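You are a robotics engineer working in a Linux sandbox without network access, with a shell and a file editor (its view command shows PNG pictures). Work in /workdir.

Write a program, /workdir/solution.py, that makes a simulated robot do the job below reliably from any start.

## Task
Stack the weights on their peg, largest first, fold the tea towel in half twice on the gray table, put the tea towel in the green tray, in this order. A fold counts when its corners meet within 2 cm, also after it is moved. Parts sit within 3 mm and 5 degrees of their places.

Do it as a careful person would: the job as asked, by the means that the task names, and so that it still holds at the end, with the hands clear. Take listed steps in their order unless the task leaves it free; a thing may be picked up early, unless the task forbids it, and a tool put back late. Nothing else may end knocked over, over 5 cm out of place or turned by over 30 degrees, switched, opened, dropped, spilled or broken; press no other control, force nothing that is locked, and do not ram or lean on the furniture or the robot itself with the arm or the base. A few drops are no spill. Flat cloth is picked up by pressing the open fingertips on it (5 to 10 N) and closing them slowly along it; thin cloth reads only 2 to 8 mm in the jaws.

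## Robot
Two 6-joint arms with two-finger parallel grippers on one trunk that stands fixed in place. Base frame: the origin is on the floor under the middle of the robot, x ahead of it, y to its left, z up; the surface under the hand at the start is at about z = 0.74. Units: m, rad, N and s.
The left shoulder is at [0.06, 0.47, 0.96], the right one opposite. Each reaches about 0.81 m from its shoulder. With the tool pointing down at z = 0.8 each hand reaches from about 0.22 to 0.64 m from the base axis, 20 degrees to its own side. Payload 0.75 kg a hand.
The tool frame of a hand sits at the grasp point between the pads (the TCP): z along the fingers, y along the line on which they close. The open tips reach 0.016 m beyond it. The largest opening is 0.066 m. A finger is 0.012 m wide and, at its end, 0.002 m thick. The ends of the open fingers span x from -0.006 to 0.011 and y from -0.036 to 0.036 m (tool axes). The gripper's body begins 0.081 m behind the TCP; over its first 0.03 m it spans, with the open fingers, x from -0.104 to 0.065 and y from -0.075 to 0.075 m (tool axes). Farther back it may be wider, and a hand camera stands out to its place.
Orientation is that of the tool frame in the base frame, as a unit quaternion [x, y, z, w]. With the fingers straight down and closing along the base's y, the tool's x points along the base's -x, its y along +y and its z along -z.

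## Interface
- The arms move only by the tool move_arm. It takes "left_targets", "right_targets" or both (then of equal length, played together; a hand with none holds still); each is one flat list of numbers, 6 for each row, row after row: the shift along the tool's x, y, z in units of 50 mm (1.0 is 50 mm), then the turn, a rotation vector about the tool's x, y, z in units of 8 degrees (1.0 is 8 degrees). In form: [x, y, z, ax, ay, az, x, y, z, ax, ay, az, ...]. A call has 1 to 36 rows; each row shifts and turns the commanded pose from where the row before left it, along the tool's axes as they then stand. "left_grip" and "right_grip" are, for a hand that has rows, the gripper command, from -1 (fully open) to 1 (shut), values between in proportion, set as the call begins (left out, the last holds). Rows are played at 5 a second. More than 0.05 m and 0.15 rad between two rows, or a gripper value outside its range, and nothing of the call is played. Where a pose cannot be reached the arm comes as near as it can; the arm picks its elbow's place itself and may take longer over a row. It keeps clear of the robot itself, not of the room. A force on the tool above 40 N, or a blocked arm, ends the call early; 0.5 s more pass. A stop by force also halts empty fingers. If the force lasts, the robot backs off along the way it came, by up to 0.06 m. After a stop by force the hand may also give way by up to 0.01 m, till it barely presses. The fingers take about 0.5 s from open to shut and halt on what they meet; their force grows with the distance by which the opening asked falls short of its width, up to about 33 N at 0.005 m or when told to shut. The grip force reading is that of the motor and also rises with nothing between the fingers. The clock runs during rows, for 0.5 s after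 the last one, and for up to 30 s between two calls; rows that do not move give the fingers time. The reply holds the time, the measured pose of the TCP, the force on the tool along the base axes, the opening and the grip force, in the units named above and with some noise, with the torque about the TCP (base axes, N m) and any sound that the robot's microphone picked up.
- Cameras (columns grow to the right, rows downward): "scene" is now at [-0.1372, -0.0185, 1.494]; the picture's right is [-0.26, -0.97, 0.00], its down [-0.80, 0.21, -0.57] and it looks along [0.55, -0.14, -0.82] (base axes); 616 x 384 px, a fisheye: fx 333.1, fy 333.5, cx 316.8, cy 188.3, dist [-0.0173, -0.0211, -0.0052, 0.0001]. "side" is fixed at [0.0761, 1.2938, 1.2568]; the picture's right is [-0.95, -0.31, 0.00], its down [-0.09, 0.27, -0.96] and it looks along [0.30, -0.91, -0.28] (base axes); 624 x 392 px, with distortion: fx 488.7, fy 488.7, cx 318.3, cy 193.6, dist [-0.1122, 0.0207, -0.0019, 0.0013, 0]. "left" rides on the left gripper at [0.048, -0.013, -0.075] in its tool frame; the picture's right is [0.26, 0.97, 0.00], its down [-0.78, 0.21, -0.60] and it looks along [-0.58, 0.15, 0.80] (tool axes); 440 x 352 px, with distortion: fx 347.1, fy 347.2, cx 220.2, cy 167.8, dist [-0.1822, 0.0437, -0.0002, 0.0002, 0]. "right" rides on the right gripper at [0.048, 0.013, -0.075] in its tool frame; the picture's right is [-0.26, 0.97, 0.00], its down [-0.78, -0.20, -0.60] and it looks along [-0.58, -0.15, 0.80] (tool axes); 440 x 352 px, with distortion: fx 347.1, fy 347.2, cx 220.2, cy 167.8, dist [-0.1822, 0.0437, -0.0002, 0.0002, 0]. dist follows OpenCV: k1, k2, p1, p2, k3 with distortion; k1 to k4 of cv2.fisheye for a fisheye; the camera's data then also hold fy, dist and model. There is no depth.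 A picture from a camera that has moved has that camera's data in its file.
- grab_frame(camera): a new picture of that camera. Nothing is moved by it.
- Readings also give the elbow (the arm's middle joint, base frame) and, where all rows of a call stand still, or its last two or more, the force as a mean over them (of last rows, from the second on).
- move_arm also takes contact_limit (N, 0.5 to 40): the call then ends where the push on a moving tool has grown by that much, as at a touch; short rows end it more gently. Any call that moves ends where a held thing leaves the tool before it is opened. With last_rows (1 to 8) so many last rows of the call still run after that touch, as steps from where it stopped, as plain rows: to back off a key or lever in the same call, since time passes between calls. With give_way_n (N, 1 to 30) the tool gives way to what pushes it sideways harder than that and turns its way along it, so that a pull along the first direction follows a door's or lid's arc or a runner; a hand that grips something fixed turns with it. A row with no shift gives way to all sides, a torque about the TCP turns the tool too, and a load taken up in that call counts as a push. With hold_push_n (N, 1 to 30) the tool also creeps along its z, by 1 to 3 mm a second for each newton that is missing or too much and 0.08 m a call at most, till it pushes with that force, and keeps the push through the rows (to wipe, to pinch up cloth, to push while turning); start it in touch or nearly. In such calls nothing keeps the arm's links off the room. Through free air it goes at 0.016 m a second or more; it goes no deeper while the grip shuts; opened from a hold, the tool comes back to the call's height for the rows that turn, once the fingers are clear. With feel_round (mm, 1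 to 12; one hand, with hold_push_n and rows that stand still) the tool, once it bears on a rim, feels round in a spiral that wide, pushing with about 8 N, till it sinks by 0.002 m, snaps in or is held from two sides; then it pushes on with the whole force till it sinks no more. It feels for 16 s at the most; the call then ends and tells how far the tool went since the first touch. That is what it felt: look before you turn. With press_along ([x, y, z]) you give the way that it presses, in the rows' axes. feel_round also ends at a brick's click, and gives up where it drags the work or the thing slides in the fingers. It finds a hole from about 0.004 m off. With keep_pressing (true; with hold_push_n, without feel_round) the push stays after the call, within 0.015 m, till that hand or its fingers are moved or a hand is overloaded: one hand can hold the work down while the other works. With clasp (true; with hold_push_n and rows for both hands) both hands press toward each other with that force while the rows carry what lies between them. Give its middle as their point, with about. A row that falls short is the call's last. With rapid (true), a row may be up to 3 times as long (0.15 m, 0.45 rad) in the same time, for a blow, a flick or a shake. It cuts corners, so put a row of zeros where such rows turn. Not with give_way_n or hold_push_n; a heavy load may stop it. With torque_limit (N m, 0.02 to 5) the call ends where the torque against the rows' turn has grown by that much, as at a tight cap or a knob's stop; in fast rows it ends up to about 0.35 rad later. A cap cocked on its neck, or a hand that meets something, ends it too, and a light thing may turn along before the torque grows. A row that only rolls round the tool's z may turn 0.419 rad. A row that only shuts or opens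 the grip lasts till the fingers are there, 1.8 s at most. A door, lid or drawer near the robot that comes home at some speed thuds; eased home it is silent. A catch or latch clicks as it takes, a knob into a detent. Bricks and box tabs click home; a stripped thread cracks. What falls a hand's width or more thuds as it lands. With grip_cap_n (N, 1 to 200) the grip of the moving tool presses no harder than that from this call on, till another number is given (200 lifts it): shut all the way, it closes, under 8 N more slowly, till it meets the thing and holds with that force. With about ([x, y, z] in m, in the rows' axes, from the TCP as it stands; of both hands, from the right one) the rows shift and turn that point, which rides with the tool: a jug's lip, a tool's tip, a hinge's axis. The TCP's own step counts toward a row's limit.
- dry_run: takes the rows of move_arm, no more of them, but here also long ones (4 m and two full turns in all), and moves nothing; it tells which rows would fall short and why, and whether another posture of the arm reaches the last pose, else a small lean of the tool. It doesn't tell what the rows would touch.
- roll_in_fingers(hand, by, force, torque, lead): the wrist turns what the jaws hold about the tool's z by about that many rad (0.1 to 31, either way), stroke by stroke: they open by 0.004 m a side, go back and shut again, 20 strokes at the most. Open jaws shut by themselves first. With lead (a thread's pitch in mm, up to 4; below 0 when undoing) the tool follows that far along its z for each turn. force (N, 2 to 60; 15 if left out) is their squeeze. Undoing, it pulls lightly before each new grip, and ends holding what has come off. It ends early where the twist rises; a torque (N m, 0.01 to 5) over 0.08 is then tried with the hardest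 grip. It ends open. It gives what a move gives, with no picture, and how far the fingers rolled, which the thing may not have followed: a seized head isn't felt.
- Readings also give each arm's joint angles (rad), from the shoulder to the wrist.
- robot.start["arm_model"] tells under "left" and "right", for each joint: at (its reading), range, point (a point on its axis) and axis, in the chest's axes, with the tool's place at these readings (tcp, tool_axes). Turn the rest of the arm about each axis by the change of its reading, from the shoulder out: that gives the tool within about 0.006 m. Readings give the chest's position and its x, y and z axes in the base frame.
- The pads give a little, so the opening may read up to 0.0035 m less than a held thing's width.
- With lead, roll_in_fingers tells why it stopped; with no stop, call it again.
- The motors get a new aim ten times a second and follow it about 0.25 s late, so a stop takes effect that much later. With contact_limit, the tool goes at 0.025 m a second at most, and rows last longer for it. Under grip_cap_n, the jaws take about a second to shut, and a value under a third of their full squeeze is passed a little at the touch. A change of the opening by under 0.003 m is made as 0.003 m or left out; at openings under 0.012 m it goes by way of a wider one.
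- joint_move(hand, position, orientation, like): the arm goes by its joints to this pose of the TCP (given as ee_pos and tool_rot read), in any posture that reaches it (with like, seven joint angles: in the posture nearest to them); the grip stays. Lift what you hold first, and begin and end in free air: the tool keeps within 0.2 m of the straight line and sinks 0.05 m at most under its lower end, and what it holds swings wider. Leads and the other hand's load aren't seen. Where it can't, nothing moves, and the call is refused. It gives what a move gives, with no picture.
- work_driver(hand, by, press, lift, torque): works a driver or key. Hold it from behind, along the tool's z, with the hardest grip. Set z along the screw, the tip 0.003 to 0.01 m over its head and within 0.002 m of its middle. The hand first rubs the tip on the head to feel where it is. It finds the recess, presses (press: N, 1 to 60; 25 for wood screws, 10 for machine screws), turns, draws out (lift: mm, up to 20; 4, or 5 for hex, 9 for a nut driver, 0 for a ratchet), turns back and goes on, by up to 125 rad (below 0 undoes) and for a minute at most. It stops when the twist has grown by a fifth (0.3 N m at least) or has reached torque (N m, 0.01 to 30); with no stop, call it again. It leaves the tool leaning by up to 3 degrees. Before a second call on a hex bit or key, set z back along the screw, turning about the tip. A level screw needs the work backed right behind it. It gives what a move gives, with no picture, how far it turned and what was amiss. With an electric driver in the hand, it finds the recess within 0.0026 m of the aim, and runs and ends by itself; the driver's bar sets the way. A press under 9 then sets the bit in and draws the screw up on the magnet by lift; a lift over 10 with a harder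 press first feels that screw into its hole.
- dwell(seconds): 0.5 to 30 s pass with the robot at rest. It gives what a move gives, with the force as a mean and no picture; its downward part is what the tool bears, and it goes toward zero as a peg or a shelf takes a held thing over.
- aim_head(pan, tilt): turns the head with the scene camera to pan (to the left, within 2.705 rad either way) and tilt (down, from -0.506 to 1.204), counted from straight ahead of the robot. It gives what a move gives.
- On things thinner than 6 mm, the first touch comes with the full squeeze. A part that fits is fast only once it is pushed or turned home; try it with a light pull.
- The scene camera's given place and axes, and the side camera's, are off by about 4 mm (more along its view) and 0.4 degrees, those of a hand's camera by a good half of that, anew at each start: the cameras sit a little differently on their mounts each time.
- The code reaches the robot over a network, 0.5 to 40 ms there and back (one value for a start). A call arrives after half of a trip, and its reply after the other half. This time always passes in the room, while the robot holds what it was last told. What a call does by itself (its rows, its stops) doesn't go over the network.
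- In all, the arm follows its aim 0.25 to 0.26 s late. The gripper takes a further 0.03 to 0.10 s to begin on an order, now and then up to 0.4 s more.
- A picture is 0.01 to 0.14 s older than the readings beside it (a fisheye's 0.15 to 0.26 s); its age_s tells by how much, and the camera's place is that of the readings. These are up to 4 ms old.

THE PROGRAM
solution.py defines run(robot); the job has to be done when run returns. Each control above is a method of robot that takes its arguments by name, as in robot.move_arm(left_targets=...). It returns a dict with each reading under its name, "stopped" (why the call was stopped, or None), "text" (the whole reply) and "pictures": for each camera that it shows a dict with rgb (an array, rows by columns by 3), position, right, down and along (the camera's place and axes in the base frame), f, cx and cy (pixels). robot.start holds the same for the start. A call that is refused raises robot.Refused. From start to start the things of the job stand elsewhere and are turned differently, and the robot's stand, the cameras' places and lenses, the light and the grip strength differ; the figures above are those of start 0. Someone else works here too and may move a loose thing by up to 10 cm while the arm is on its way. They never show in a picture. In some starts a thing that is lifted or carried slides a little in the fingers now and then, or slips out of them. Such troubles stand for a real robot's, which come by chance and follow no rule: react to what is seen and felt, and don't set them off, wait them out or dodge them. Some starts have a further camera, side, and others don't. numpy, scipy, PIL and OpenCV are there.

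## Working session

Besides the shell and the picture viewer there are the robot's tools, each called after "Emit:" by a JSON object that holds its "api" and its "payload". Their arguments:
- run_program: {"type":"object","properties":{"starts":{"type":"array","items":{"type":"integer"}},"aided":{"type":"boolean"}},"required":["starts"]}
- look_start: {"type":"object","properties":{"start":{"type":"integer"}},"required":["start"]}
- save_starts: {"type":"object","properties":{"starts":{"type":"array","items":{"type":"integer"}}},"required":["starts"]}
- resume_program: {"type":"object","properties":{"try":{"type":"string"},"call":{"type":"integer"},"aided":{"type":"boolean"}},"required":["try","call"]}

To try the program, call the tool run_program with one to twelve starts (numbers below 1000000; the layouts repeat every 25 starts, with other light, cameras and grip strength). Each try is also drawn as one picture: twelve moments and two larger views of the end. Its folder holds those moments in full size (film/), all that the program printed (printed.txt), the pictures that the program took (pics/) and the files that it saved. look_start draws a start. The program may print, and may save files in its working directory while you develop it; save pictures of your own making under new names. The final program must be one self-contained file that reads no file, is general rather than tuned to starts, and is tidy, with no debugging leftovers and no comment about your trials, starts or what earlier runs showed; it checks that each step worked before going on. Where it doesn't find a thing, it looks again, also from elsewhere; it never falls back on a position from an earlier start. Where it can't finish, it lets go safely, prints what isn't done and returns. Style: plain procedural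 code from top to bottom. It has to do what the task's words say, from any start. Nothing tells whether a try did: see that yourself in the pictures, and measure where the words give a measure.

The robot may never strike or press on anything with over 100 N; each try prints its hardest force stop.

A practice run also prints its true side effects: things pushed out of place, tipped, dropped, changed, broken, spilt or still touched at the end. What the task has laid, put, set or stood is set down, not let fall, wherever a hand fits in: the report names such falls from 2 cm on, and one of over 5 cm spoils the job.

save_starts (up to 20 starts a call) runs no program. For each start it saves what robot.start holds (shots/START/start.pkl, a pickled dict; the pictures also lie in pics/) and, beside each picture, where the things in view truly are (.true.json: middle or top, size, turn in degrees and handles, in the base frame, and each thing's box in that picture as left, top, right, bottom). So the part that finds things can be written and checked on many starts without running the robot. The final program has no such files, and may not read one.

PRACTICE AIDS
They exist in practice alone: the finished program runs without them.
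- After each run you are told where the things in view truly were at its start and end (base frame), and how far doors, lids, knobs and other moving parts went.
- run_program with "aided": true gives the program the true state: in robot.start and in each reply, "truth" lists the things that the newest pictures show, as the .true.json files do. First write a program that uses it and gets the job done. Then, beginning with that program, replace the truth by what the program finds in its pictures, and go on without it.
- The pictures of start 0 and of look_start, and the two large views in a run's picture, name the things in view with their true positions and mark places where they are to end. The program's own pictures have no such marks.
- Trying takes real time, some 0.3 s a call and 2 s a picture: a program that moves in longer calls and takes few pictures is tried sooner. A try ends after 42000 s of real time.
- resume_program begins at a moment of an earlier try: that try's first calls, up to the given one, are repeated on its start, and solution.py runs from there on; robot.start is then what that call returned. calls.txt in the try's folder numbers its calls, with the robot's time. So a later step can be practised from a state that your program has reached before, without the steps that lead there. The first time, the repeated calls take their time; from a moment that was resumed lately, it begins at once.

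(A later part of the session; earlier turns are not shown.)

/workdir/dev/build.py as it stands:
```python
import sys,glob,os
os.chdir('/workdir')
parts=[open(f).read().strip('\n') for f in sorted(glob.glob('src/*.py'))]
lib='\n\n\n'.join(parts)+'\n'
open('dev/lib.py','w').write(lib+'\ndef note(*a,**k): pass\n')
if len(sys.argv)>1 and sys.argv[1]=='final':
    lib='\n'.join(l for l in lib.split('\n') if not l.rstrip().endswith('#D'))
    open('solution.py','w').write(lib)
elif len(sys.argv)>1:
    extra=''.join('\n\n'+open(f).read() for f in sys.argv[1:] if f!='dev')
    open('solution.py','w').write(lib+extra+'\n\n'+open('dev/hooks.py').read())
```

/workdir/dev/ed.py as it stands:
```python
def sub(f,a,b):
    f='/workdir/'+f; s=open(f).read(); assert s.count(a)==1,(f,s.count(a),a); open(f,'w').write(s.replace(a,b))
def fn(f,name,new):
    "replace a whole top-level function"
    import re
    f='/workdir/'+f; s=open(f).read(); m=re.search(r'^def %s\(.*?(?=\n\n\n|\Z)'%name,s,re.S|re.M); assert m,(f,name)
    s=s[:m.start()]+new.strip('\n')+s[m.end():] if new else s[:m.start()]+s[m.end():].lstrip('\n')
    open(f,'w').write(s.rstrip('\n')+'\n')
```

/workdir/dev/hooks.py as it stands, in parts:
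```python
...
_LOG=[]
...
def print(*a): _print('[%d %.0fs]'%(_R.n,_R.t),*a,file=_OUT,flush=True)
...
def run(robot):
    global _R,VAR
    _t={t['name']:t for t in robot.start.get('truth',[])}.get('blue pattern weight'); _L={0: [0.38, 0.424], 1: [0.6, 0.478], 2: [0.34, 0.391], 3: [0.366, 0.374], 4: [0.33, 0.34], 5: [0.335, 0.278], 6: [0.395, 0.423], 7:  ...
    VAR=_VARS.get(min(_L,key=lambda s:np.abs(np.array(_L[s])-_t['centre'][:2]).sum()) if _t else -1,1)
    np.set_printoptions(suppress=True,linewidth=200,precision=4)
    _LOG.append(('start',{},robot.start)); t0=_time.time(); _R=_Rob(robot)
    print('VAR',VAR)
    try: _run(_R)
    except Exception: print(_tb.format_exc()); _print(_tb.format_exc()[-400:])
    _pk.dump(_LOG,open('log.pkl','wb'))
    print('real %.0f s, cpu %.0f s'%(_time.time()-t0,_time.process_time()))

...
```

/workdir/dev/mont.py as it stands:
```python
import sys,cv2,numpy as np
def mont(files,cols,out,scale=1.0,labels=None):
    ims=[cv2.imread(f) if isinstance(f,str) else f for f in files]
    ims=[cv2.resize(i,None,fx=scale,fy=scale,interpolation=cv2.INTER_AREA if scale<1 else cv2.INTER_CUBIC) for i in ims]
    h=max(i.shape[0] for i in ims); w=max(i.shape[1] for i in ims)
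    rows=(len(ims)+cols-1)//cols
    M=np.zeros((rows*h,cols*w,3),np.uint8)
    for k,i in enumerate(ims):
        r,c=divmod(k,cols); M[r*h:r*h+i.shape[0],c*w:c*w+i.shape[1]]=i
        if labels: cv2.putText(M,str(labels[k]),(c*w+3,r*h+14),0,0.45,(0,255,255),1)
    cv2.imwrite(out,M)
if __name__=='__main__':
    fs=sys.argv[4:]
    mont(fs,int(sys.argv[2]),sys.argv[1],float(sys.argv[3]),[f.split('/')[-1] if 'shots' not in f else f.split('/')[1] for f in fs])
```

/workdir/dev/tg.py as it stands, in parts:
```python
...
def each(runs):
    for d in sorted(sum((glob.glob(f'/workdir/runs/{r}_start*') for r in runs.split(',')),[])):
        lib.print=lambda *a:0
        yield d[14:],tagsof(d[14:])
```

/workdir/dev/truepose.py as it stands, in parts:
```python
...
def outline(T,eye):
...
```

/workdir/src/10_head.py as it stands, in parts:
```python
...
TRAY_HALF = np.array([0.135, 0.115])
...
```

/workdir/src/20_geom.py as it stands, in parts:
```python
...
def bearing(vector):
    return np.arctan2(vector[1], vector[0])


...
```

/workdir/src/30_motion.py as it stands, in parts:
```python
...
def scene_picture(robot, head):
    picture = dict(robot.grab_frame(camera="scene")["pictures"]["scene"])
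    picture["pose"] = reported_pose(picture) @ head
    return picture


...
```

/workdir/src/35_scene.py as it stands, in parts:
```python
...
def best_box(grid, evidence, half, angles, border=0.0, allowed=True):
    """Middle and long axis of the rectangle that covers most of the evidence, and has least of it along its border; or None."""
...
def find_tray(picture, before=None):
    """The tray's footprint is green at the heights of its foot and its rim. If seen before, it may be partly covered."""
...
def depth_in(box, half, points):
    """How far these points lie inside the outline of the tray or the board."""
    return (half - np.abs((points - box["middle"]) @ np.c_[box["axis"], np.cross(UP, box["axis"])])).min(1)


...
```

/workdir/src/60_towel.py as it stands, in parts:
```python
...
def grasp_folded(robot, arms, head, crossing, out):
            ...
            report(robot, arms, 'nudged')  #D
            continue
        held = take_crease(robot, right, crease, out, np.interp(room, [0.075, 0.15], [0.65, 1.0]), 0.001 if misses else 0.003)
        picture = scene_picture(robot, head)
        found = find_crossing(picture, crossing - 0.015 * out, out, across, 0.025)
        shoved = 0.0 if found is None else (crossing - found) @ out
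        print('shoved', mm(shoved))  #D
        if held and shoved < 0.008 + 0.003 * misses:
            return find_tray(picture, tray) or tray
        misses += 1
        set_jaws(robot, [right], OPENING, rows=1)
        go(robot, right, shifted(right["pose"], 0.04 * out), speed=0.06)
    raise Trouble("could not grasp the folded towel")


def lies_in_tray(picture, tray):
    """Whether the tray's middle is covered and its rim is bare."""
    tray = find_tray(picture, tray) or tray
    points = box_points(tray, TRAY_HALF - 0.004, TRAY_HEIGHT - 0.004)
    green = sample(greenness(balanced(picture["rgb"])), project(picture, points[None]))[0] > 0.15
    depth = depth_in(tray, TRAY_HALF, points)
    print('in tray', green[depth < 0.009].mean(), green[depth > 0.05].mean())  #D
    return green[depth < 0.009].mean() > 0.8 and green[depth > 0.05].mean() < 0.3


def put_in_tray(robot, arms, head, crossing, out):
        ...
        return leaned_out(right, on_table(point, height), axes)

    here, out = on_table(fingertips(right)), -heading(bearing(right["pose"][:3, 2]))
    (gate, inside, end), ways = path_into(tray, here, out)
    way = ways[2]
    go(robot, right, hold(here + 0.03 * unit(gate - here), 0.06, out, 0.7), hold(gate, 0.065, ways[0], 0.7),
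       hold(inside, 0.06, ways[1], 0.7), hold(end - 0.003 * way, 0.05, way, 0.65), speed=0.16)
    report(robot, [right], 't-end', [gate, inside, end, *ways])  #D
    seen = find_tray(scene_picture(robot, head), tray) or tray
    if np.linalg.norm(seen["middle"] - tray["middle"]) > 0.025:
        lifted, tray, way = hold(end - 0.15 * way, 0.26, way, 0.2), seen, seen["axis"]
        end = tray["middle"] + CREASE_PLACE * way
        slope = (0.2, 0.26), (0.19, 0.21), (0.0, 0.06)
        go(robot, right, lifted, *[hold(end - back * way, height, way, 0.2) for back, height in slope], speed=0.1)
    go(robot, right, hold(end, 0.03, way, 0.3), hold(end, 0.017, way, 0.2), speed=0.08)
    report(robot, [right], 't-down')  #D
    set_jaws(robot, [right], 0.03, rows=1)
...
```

```bash
cd /workdir
cat dev/up.py; cat dev/tg.py; cat dev/rep.py | head -50
```

```text
# up.py RUN_startS n1,n2,.. x y : top views (reported pose) of an unaided run's scene pictures
from kn import *
import json
def upic(r,n,cam='scene'):
    f=f'/workdir/runs/{r}/pics/{int(n):03d}_{cam}'; p=json.load(open(f+'.json')); p['rgb']=cv2.cvtColor(cv2.imread(f+'.png'),cv2.COLOR_BGR2RGB); p['pose']=reported_pose(p); return p
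if __name__=='__main__':
    c=np.array([*map(float,sys.argv[3:5]),.75]); ims=[]; t=None; lib.print=lambda *a:0
    for n in sys.argv[2].split(','):
        p=upic(sys.argv[1],n); g=c+np.arange(.27,-.27,-.0015)[None,:,None]*LEFT+np.arange(.22,-.22,-.0015)[:,None,None]*AHEAD
        im=sample(bgr(p),project(p,g)); ims.append(im); t=find_tray(p,t); print(n,t and mm(t['middle']),np.degrees(bearing(t['axis'])).round())
    mont(ims,3,'/workdir/view/a.png',1,sys.argv[2].split(','))
from kn import *
import glob
def tagsof(r):
    f=f'/tmp/tg_{r}.pkl'
    try: return pickle.load(open(f,'rb'))
    except Exception:
        arms,P,tags=cpics(r); pickle.dump(tags,open(f,'wb')); return tags
def each(runs):
    for d in sorted(sum((glob.glob(f'/workdir/runs/{r}_start*') for r in runs.split(',')),[])):
        lib.print=lambda *a:0
        yield d[14:],tagsof(d[14:])
import sys,pickle,types,glob
sys.path.insert(0,'/workdir/dev')
from lib import *
import lib
from mont import mont
np.set_printoptions(suppress=True,linewidth=200,precision=4)
def load(d):
    L=pickle.load(open(f'/workdir/runs/{d}/log.pkl','rb')); return L
def pics(L,arms=None):
    rob=types.SimpleNamespace(start=L[0][2])
    arms=arms or [make_arm(rob,h) for h in('left','right')]
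    out=[];T={t['name']:t for t in L[0][2].get('truth',[])};c=0
    for n,kw,r in L[1:]:
        if n=='note': continue
        c+=1
        T={**T,**{t['name']:t for t in r.get('truth',[])}}
        if 'left_ee_pos' in r: last=r
        if n=='grab_frame':
            rob.grab_frame=lambda camera:r
            if kw['camera'] in('scene','side'):
                p=dict(r['pictures'][kw['camera']]); p['pose']=reported_pose(p); p['hand']=kw['camera']
            else:
                a=arms[kw['camera']=='right']; take_reading(a,last); p=hand_picture(rob,a)
            p['T']=T; p['call']=c; out.append(p)
    return arms,out
def bgr(p): return cv2.cvtColor(p['rgb'] if isinstance(p,dict) else p,cv2.COLOR_RGB2BGR)
def dots(im,px,col=(0,255,0),s=1,r=12):
    for a in np.reshape(px,(-1,2)):
        if np.abs(a).max()<2000: cv2.circle(im,tuple((((a+.5)*s-.5)*16).astype(int)),r,col,-1,cv2.LINE_AA,4)
```

View /workdir/runs/050_start163/film.png

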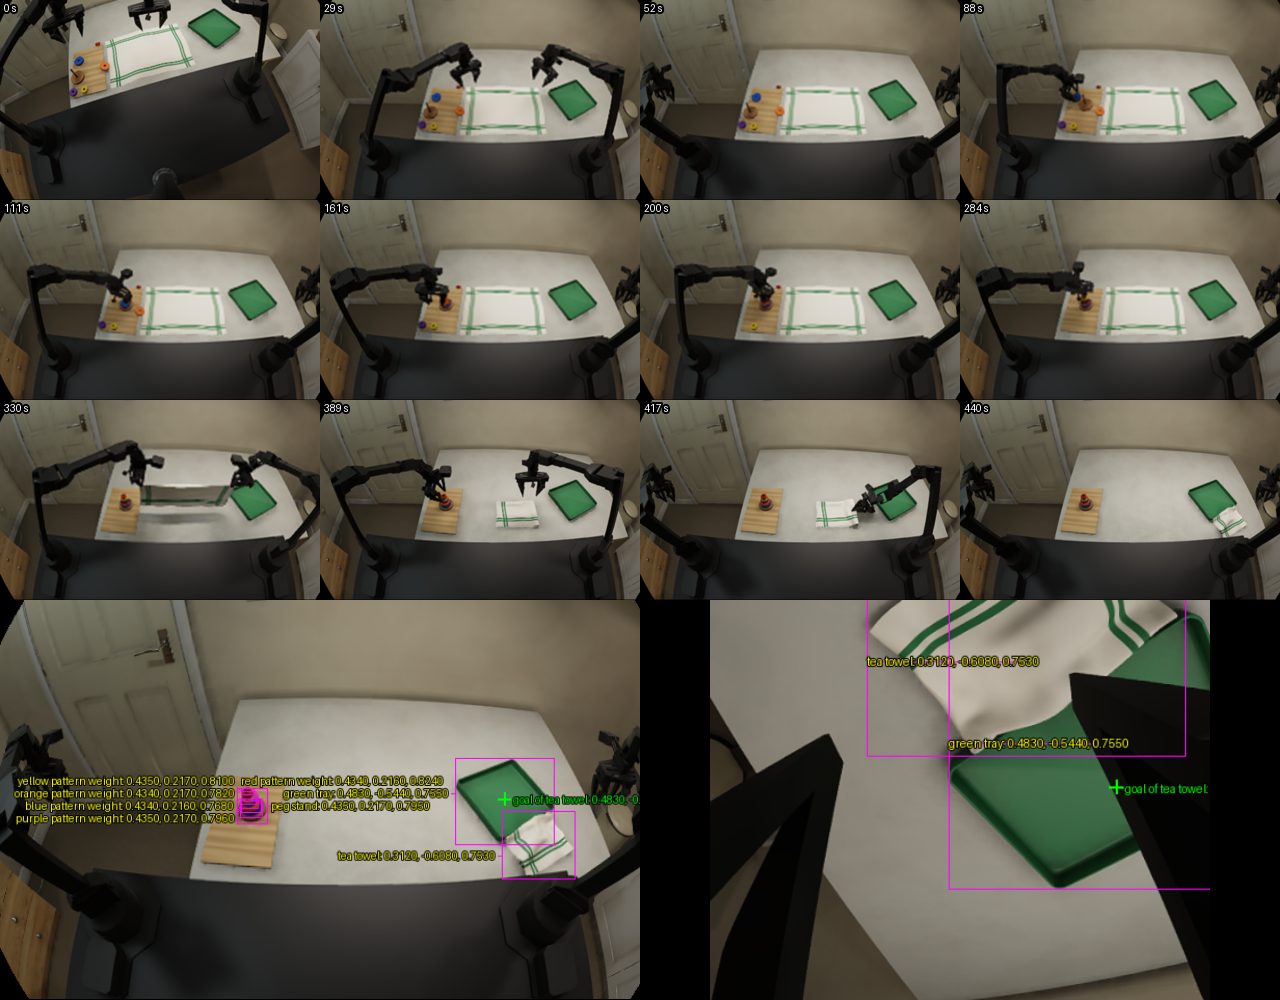

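View /workdir/runs/050_start208/film.png

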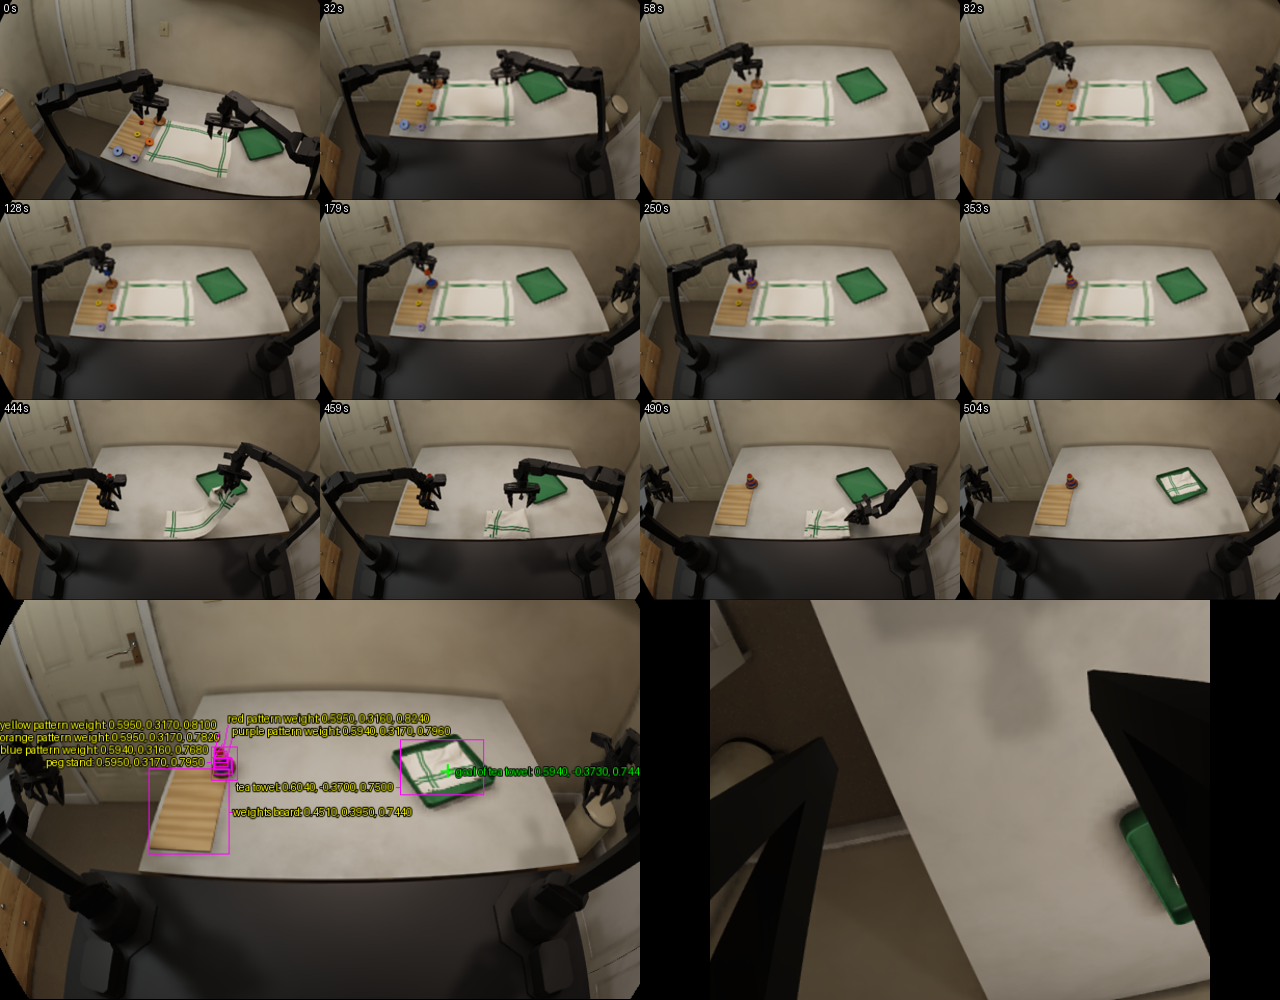

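```bash
cd /workdir; ls runs/*/log.pkl | cut -c6-8 | uniq -c | tr '\n' ' '; echo; tail -42 runs/050_start163/calls.txt | tr '\n' ';'; echo; tail -42 runs/050_start208/calls.txt | tr '\n' ';'; cat src/35_scene.py src/36_stripes.py
```

```text
      1 003       3 005       1 006      10 007       4 008       4 009       6 010       6 011       6 012       8 013       8 014       8 015       8 016      10 017      10 018      10 019       7 020       6 021       8 023      10 024      10 025       3 026       4 027       1 028       1 032       1 034       1 035       1 036       1 037       1 038       1 039       1 040       1 041       1 042       1 043       1 044 
245 366.2 s move_arm;246 367.3 s move_arm;247 370.5 s move_arm;248 375.3 s move_arm;249 375.4 s grab_frame;250 375.6 s grab_frame;251 377.9 s move_arm;252 378.0 s grab_frame;253 381.6 s move_arm;254 381.7 s grab_frame;255 381.8 s grab_frame;256 384.6 s move_arm;257 385.5 s move_arm;258 386.6 s move_arm;259 389.4 s move_arm;260 389.5 s grab_frame;261 393.4 s move_arm;262 393.4 s grab_frame;263 398.7 s move_arm;264 400.6 s move_arm;265 401.6 s move_arm;266 402.5 s move_arm;267 403.5 s move_arm;268 404.6 s move_arm;269 405.6 s move_arm;270 406.5 s move_arm;271 413.2 s move_arm;272 414.2 s move_arm;273 415.1 s move_arm;274 416.1 s move_arm;275 416.8 s move_arm;276 416.9 s grab_frame;277 421.4 s move_arm;278 421.5 s grab_frame;279 429.9 s move_arm;280 431.3 s move_arm;281 432.8 s move_arm;282 433.8 s move_arm;283 436.0 s move_arm;284 437.9 s move_arm;285 438.0 s grab_frame;286 439.6 s move_arm;
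294 435.5 s move_arm;295 438.1 s move_arm;296 443.5 s move_arm;297 443.5 s grab_frame;298 443.7 s grab_frame;299 446.1 s move_arm;300 446.1 s grab_frame;301 449.8 s move_arm;302 449.8 s grab_frame;303 450.0 s grab_frame;304 452.9 s move_arm;305 453.9 s move_arm;306 454.9 s move_arm;307 456.0 s move_arm;308 458.8 s move_arm;309 458.8 s grab_frame;310 462.7 s move_arm;311 462.8 s grab_frame;312 468.6 s move_arm;313 470.6 s move_arm;314 471.6 s move_arm;315 472.5 s move_arm;316 473.4 s move_arm;317 474.4 s move_arm;318 475.6 s move_arm;319 476.5 s move_arm;320 477.5 s move_arm;321 478.4 s move_arm;322 479.4 s move_arm;323 485.9 s move_arm;324 486.8 s move_arm;325 487.8 s move_arm;326 488.8 s move_arm;327 489.5 s move_arm;328 489.6 s grab_frame;329 494.5 s move_arm;330 494.6 s grab_frame;331 497.3 s move_arm;332 498.3 s move_arm;333 500.4 s move_arm;334 504.0 s move_arm;335 504.1 s grab_frame;# ---------------------------------------------------------------- the table as the head camera sees it

def greenness(rgb):
    return (rgb[..., 1] - np.maximum(rgb[..., 0], 0.5 * (rgb[..., 0] + rgb[..., 2]))) / (rgb[..., 1] + 0.1)


def table_grid(low, high, cell, z=TABLE_Z + 0.002):
    x, y = np.meshgrid(np.arange(low[0], high[0], cell), np.arange(low[1], high[1], cell), indexing="ij")
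    return np.stack([x, y, np.full_like(x, z)], -1)


def disc(size):
    return cv2.getStructuringElement(cv2.MORPH_ELLIPSE, (size, size))


def opened(mask, size):
    return cv2.morphologyEx(mask.astype(np.uint8), cv2.MORPH_OPEN, disc(size)) > 0


def closed(mask, size):
    return cv2.morphologyEx(mask.astype(np.uint8), cv2.MORPH_CLOSE, disc(size)) > 0


def grown(mask, size):
    return cv2.dilate(mask.astype(np.uint8), disc(size)) > 0


def largest(mask):
    count, labels, stats, _ = cv2.connectedComponentsWithStats(mask.astype(np.uint8))
    return labels == (1 + np.argmax(stats[1:, 4]) if count > 1 else -1)


def rectangle(points):
    """Middle, unit axes and half lengths of the tightest rectangle; the long side comes first."""
    corners = cv2.boxPoints(cv2.minAreaRect((points[:, :2] * 1000).astype(np.float32))) / 1000
    corners = np.c_[corners, np.full(4, points[0, 2])]
    sides = sorted([corners[1] - corners[0], corners[2] - corners[1]], key=np.linalg.norm, reverse=True)
    return dict(middle=corners.mean(0), axes=unit(sides), half=np.linalg.norm(sides, axis=1) / 2)


def white_of(rgb):
    """The colour that the table and the towel have in a picture."""
    flat = cv2.blur(rgb.astype(np.float32), (5, 5))[::4, ::4].reshape(-1, 3)
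    tint = np.ptp(flat, axis=1) / (flat.max(1) + 1)
    pale = flat[tint <= max(0.22, np.percentile(tint, 5))]
    return np.maximum(np.median(pale[pale.min(1) >= 0.75 * np.percentile(pale.min(1), 97)], axis=0), 1)


def balanced(rgb):
    return rgb.astype(np.float32) / white_of(rgb)


def overview(picture, z=TABLE_Z + 0.002):
    grid = table_grid((0.12, -0.85), (1.0, 0.7), 0.002, z)
    return grid, sample(balanced(picture["rgb"]), project(picture, grid))


def best_box(grid, evidence, half, angles, border=0.0, allowed=True):
    """Middle and long axis of the rectangle that covers most of the evidence, and has least of it along its border; or None."""
    offsets = table_grid((-0.19, -0.19), (0.191, 0.191), 0.002, 0.0)
    best, found = 0.1, None
    for angle in np.radians(angles):
        axis = heading(angle)
        outside = np.maximum(np.abs(offsets @ axis) - half[0], np.abs(offsets @ np.cross(UP, axis)) - half[1])
        box = 2.0 * (outside < 0) - (outside < border)
        score = allowed * cv2.filter2D(evidence, -1, box / (outside < 0).sum(), borderType=cv2.BORDER_CONSTANT)
        if score.max() > best:
            best, found = score.max(), dict(middle=grid[score > score.max() - 0.003].mean(0), axis=axis)
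    print('box', round(best, 2), found and (found['middle'].round(4), np.degrees(bearing(found['axis'])).round()))  #D
    return found


def find_tray(picture, before=None):
    """The tray's footprint is green at the heights of its foot and its rim. If seen before, it may be partly covered."""
    grid, foot = overview(picture, TABLE_Z)
    rim = overview(picture, TABLE_Z + TRAY_HEIGHT)[1]
    green = opened(closed(greenness(foot) > 0.15, 3) & closed(greenness(rim) > 0.15, 3), 7).astype(np.float32)
    pale = np.any([(view.min(2) > 0.35) & (greenness(view) < 0.15) for view in (foot, rim)], axis=0)
    if before is None:
        return best_box(grid, green - pale, TRAY_HALF, np.arange(-180, 0, 3))
    angles = np.degrees(bearing(before["axis"])) + np.arange(-24, 25, 3)
    return best_box(grid, 5 * green - np.float32(0.3) * pale, TRAY_HALF, angles)


def find_board(picture, near):
    grid, view = overview(picture, TABLE_Z + BOARD_HEIGHT / 2)
    warmth = (view[..., 0] - view[..., 2]) / (view[..., 0] + 0.1)
    wood = (warmth > 0.15) & (view[..., 1] > 0.72 * view[..., 0]) & (view[..., 0] > 0.5)
    pale = (np.abs(warmth) < 0.15) & (view.min(2) > 0.4)
    return best_box(grid, wood.astype(np.float32) - pale, BOARD_HALF, np.arange(-30, 31, 2), 0.01,
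                    np.linalg.norm(grid - near, axis=2) < 0.11)


def box_points(box, half, height):
    """Points all over the top of the tray or the board."""
    steps = table_grid(-half, half + 0.001, 0.005).reshape(-1, 3)
    return on_table(box["middle"], height) + steps[:, :2] @ [box["axis"], np.cross(UP, box["axis"])]


def depth_in(box, half, points):
    """How far these points lie inside the outline of the tray or the board."""
    return (half - np.abs((points - box["middle"]) @ np.c_[box["axis"], np.cross(UP, box["axis"])])).min(1)


def find_table_edge(picture):
    """How far ahead the pale table top begins, straight in front of the robot."""
    grid, view = overview(picture, TABLE_Z)
    row = np.median(view[:, np.abs(grid[0, :, 1]) < 0.12], axis=1)
    pale = (row.min(1) > 0.4) & (np.ptp(row, axis=1) < 0.25 * row.max(1))
    return grid[np.argmax(np.convolve(pale, np.ones(12), "valid") == 12), 0, 0]


def find_stripes(picture):
    """Points on the towel's green stripes."""
    grid, view = overview(picture)
    green = greenness(view)
    solid = grown(opened(closed(green > 0.15, 3), 17), 13)
    pale = cv2.blur((view.min(2) > 0.6).astype(np.float32), (21, 21)) > 0.35
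    stripes = (cv2.GaussianBlur(green, (0, 0), 1.5) > 0.07) & pale & ~solid
    return grid[stripes & largest(grown(stripes, 21))]


def find_flat_towel(picture):
    stripes = find_stripes(picture)
    towel = rectangle(stripes) if len(stripes) > 500 else None
    return towel if towel and towel["half"][1] > 0.1 else None
def find_crossing(picture, near, along, across, radius=0.045):
    """The middle of the crossing of the double stripes that lies near a point, in the plane of two directions; or None."""
    steps = np.arange(-radius - 0.022, radius + 0.022, 0.001)
    grid = near + steps[:, None, None] * along + steps[None, :, None] * across
    green = np.clip((greenness(balanced(picture["rgb"])) - 0.04) / 0.27, 0, 1) * ~finger_mask(picture)
    green = sample(green.astype(np.float32), project(picture, grid))
    u, v = np.mgrid[-22:23, -22:23]
    score = np.linalg.norm(grid - near, axis=2) < radius
    for middle in (0, np.pi / 2):
        best = 0
        for angle in middle + np.linspace(-0.5, 0.5, 11):
            band = np.abs(u * np.cos(angle) + v * np.sin(angle)) * 0.001 / STRIPE
            stripes, window = np.exp(-2 * (band - 1) ** 2) + np.exp(-2 * (band + 1) ** 2), np.hypot(u, v) < 22.5
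            kernel = window * (stripes - stripes[window].mean())
            best = np.maximum(best, cv2.filter2D(green, -1, kernel / kernel[kernel > 0].sum()))
        score = score * np.sqrt(best)
    peak = np.unravel_index(score.argmax(), score.shape)
    print('crossing', score[peak].round(2), (grid[peak] * 1000).round(1), ((grid[peak] - near) * 1000).round(1))  #D
    return grid[peak] if score[peak] > 0.17 else None


def stripe_way(picture, crossing, way):
    """The level direction, near a given one, in which a double stripe runs from a crossing."""
    ways = np.array([turn(angle * UP) @ way for angle in np.arange(-0.4, 0.4, 0.005)])
    lines, aside = crossing + ways[:, None] * np.arange(0.03, 0.12, 0.002)[:, None], STRIPE * np.cross(UP, way)
    green = greenness(balanced(picture["rgb"]))
    return ways[sum(sample(green, project(picture, lines + side * aside)) for side in (1, -1)).sum(1).argmax()]
```

```bash
cd /workdir && cat dev/t_tray2.py; cat dev/t_moved.py; python3 - <<'EOF'
import glob,re
import numpy as np
n=0
for f in sorted(glob.glob('runs/0[34]*/out.txt')):
    B=[(int(m[1]),float(m[2]),float(m[3]),float(m[4])) for m in re.finditer(r'\[(\d+) \S+ box (\S+) \(array\(\[\s*([-\d.]+)\s*,\s*([-\d.]+)',open(f).read()) if float(m[4])<-0.15]
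    if len(B)<3: continue
    n+=1; P=np.array(B)[:,2:]; d=np.linalg.norm(P-P[0],axis=1)
    if d.max()>0.012: print(f,[(b[0],b[1],round(1000*x)) for b,x in zip(B,d)])
print(n)
EOF
```

```text
import sys,glob
from kn import *
for d in sorted(sum((glob.glob(f'/workdir/runs/{r}_start*') for r in sys.argv[1].split(',')),[])):
    r=d[14:]; f=f'/tmp/tg_{r}.pkl'
    try: tags=pickle.load(open(f,'rb'))
    except Exception:
        arms,P,tags=cpics(r); pickle.dump(tags,open(f,'wb'))
    lib.print=lambda *a:0
    if 'tray' not in tags: continue
    out=[r]; ref=lib.find_tray(tags['flat']['scene']); tr=tags['flat']['scene']['T']['green tray']
    out.append('ref'+mm((ref['middle']-tr['centre'])[:2]))
    for t in('t-shut','t-gate','t-end','tray'):
        if t not in tags: continue
        s=lib.find_tray(tags[t]['scene'],ref); out.append(t+(mm((s['middle']-ref['middle'])[:2])+'%d'%np.degrees(bearing(s['axis'])-bearing(ref['axis'])) if s else ' None'))
    p=tags['tray']['scene']; g=greenness(balanced(p['rgb']))
    pts=box_points(ref,TRAY_HALF-.004,TRAY_HEIGHT-.004); loc=np.abs((pts-ref['middle'])@np.c_[ref['axis'],np.cross(UP,ref['axis'])]); rim=(loc-TRAY_HALF).max(1)>-.009
    gr=sample(g,project(p,pts[None]))[0]>.15
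    C=np.array(tags['tray']['T']['corners']); ax=heading(np.radians(tr['yaw'])); cl=(C-tr['centre'])@np.c_[ax,np.cross(UP,ax)]
    print(*out,'rim',gr[rim].mean().round(2),'in',gr[~rim].mean().round(2),'ext',mm(cl.min(0)),mm(cl.max(0)),'z',mm(tags['tray']['C'][:,2].max()))
import sys,re,pickle,glob
import numpy as np
for d in sorted(sum((glob.glob(f'/workdir/runs/{r}_start*') for r in sys.argv[1].split(',')),[])):
    try: A=pickle.load(open(d+'/log.pkl','rb'))
    except Exception: continue
    L=[x for x in A[1:] if x[0]!='note']; T={t['name']:(t,0) for t in A[0][2].get('truth',[])}; H=[]
    for i,(n,k,r) in enumerate(L):
        if 'left_ee_pos' in r: H.append((i+1,np.array(r['left_ee_pos']),np.array(r['right_ee_pos'])))
        for t in r.get('truth',[]):
            nm=t['name']; t['centre']=t.get('centre') or t.get('top') or t.get('middle')
            if nm in T: T[nm][0]['centre']=T[nm][0].get('centre') or T[nm][0].get('top')
            if t['centre'] is None: continue
            if nm in T and ('tray' in nm or 'board' in nm or 'stand' in nm):
                dd=np.array(t['centre'])-T[nm][0]['centre']
                if np.linalg.norm(dd)>(0.046 if 'stand' in nm else 0.012):
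                    c=np.array(T[nm][0]['centre'])
                    print(d[14:],nm,T[nm][1],i+1,dd.round(3),'dist before',round(min([min(np.linalg.norm(h[1]-c),np.linalg.norm(h[2]-c)) for h in H if h[0]<=T[nm][1]] or [9]),3),'during',[round(min(np.linalg.norm(h[1]-c),np.linalg.norm(h[2]-c)),3) for h in H if T[nm][1]<h[0]<=i+1][:8])
            T[nm]=(t,i+1)
86
```

```bash
cd /workdir && cp -r src src_050 && cat > /tmp/e.py <<'EOF'
import sys; sys.path.insert(0,'/workdir/dev')
from ed import *
f='src/35_scene.py'
sub(f,'''    """The tray's footprint is green at the heights of its foot and its rim. If seen before, it may be partly covered."""
''','''    """The tray's footprint is green at the heights of its foot and its rim.

    If it was seen before, it may now be partly covered; it has moved only if green shows outside its former outline."""
''')
sub(f,'''    angles = np.degrees(bearing(before["axis"])) + np.arange(-24, 25, 3)
    return best_box(grid, 5 * green - np.float32(0.3) * pale, TRAY_HALF, angles)
''','''    print('green outside', (depth_in(before, TRAY_HALF, grid[green > 0]) < -0.012).sum(), green.sum())  #D
    if (depth_in(before, TRAY_HALF, grid[green > 0]) < -0.012).sum() < 300:
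        return before
    angles = np.degrees(bearing(before["axis"])) + np.arange(-24, 25, 3)
    nearby = np.linalg.norm(grid - before["middle"], axis=2) < 0.12
    return best_box(grid, 5 * green - np.float32(0.3) * pale, TRAY_HALF, angles, allowed=nearby) or before
''')
f='src/60_towel.py'
sub(f,"return find_tray(picture, tray) or tray\n","return find_tray(picture, tray)\n")
sub(f,"    tray = find_tray(picture, tray) or tray\n","    tray = find_tray(picture, tray)\n")
sub(f,"seen = find_tray(scene_picture(robot, head), tray) or tray","seen = find_tray(scene_picture(robot, head), tray)")
sub('dev/hooks.py',"    _pk.dump(_LOG,open('log.pkl','wb'))\n","""    for n,k,r in _LOG[1:]:
        for p in (r.get('pictures') or {}).values() if n!='note' else []:
            if isinstance(p.get('rgb'),np.ndarray): p['jpg']=cv2.imencode('.jpg',p.pop('rgb')[...,::-1],[cv2.IMWRITE_JPEG_QUALITY,96,cv2.IMWRITE_JPEG_SAMPLING_FACTOR,cv2.IMWRITE_JPEG_SAMPLING_FACTOR_444])[1].tobytes()
    _pk.dump(_LOG,open('log.pkl','wb'))
""")
sub('dev/rep.py',"'rb')); return L","""'rb'))
    for n,k,r in L[1:]:
        for p in (r.get('pictures') or {}).values() if n!='note' else []:
            if 'jpg' in p: p['rgb']=cv2.imdecode(np.frombuffer(p.pop('jpg'),np.uint8),1)[...,::-1].copy()
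    return L""")
EOF
python3 /tmp/e.py; python3 dev/build.py; cat > dev/t_tray3.py <<'EOF'
from tg import *
for r,tags in each(sys.argv[1]):
    if 'tray' not in tags or 'flat' not in tags or tags['flat']['scene'] is None: continue
    out=[]; lib.print=lambda *a:0
    ref=lib.find_tray(tags['flat']['scene'])
    lib.print=lambda *a:out.append(a[1:]) if a[0]=='green outside' else 0
    for t,v in tags.items():
        if t.startswith('t') and v['scene'] is not None: lib.find_tray(v['scene'],ref)
    print(r,[(int(a),int(b)) for a,b in out])
EOF
cd dev; python3 t_tray3.py 024,025; python3 -c "
import cv2,numpy as np
print(len(cv2.imencode('.jpg',cv2.imread('/workdir/start0/pics/000_scene.png'),[cv2.IMWRITE_JPEG_QUALITY,96,cv2.IMWRITE_JPEG_SAMPLING_FACTOR,cv2.IMWRITE_JPEG_SAMPLING_FACTOR_444])[1]))"
```

```text
024_start0 [(0, 7553), (0, 8522), (0, 8272), (0, 11949), (0, 3743), (0, 3292), (0, 3229)]
024_start10 [(0, 11874), (0, 10314), (0, 10618), (0, 10853), (0, 4871), (0, 3355), (0, 3251)]
024_start13 [(0, 9564), (0, 10400), (0, 10174), (0, 7230), (0, 3107), (0, 4579), (0, 4516)]
024_start15 [(0, 8251), (0, 9412), (0, 8631), (0, 11505), (0, 3406), (0, 3808), (0, 3751)]
024_start2 [(0, 13169), (0, 11967), (0, 12470), (0, 10053), (0, 4285), (0, 3225), (0, 3184)]
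024_start24 [(0, 8165), (0, 8529), (0, 8558), (0, 10768), (0, 2690), (0, 4012), (0, 3971)]
024_start8 [(0, 13470), (55, 12556), (0, 12682), (0, 10731), (0, 2782), (0, 3147), (0, 3103)]
025_start0 [(0, 7464), (0, 8516), (0, 8252), (0, 12080), (0, 3940), (0, 2761), (0, 2389)]
025_start10 [(0, 11960), (0, 10349), (0, 10773), (0, 10953), (0, 5104), (0, 2102), (0, 2584)]
025_start13 [(0, 9474), (0, 10283), (0, 10053), (0, 7393), (0, 3130), (0, 3216), (0, 2963)]
025_start2 [(0, 13301), (0, 12055), (0, 12590), (0, 10387), (0, 4833), (0, 1721), (0, 2101)]
025_start24 [(0, 8348), (0, 8747), (0, 8782), (0, 10966), (0, 3064), (0, 1747), (0, 1828)]
025_start5 [(0, 9610), (0, 9647), (0, 9339), (0, 11068), (0, 2878), (0, 1959), (0, 1944)]
025_start7 [(33, 8427), (0, 7491), (0, 7562), (0, 9394), (0, 4876), (0, 3045), (0, 3462)]
025_start8 [(0, 13758), (0, 12867), (0, 13053), (0, 8318), (0, 2775), (0, 3527), (0, 3389)]
025_start9 [(0, 12851), (0, 11750), (0, 12149), (0, 10173), (0, 3186), (0, 2498), (0, 2430)]
119642
```

```bash
cd /workdir && python3 dev/build.py dev
```

```text
(no output)
```

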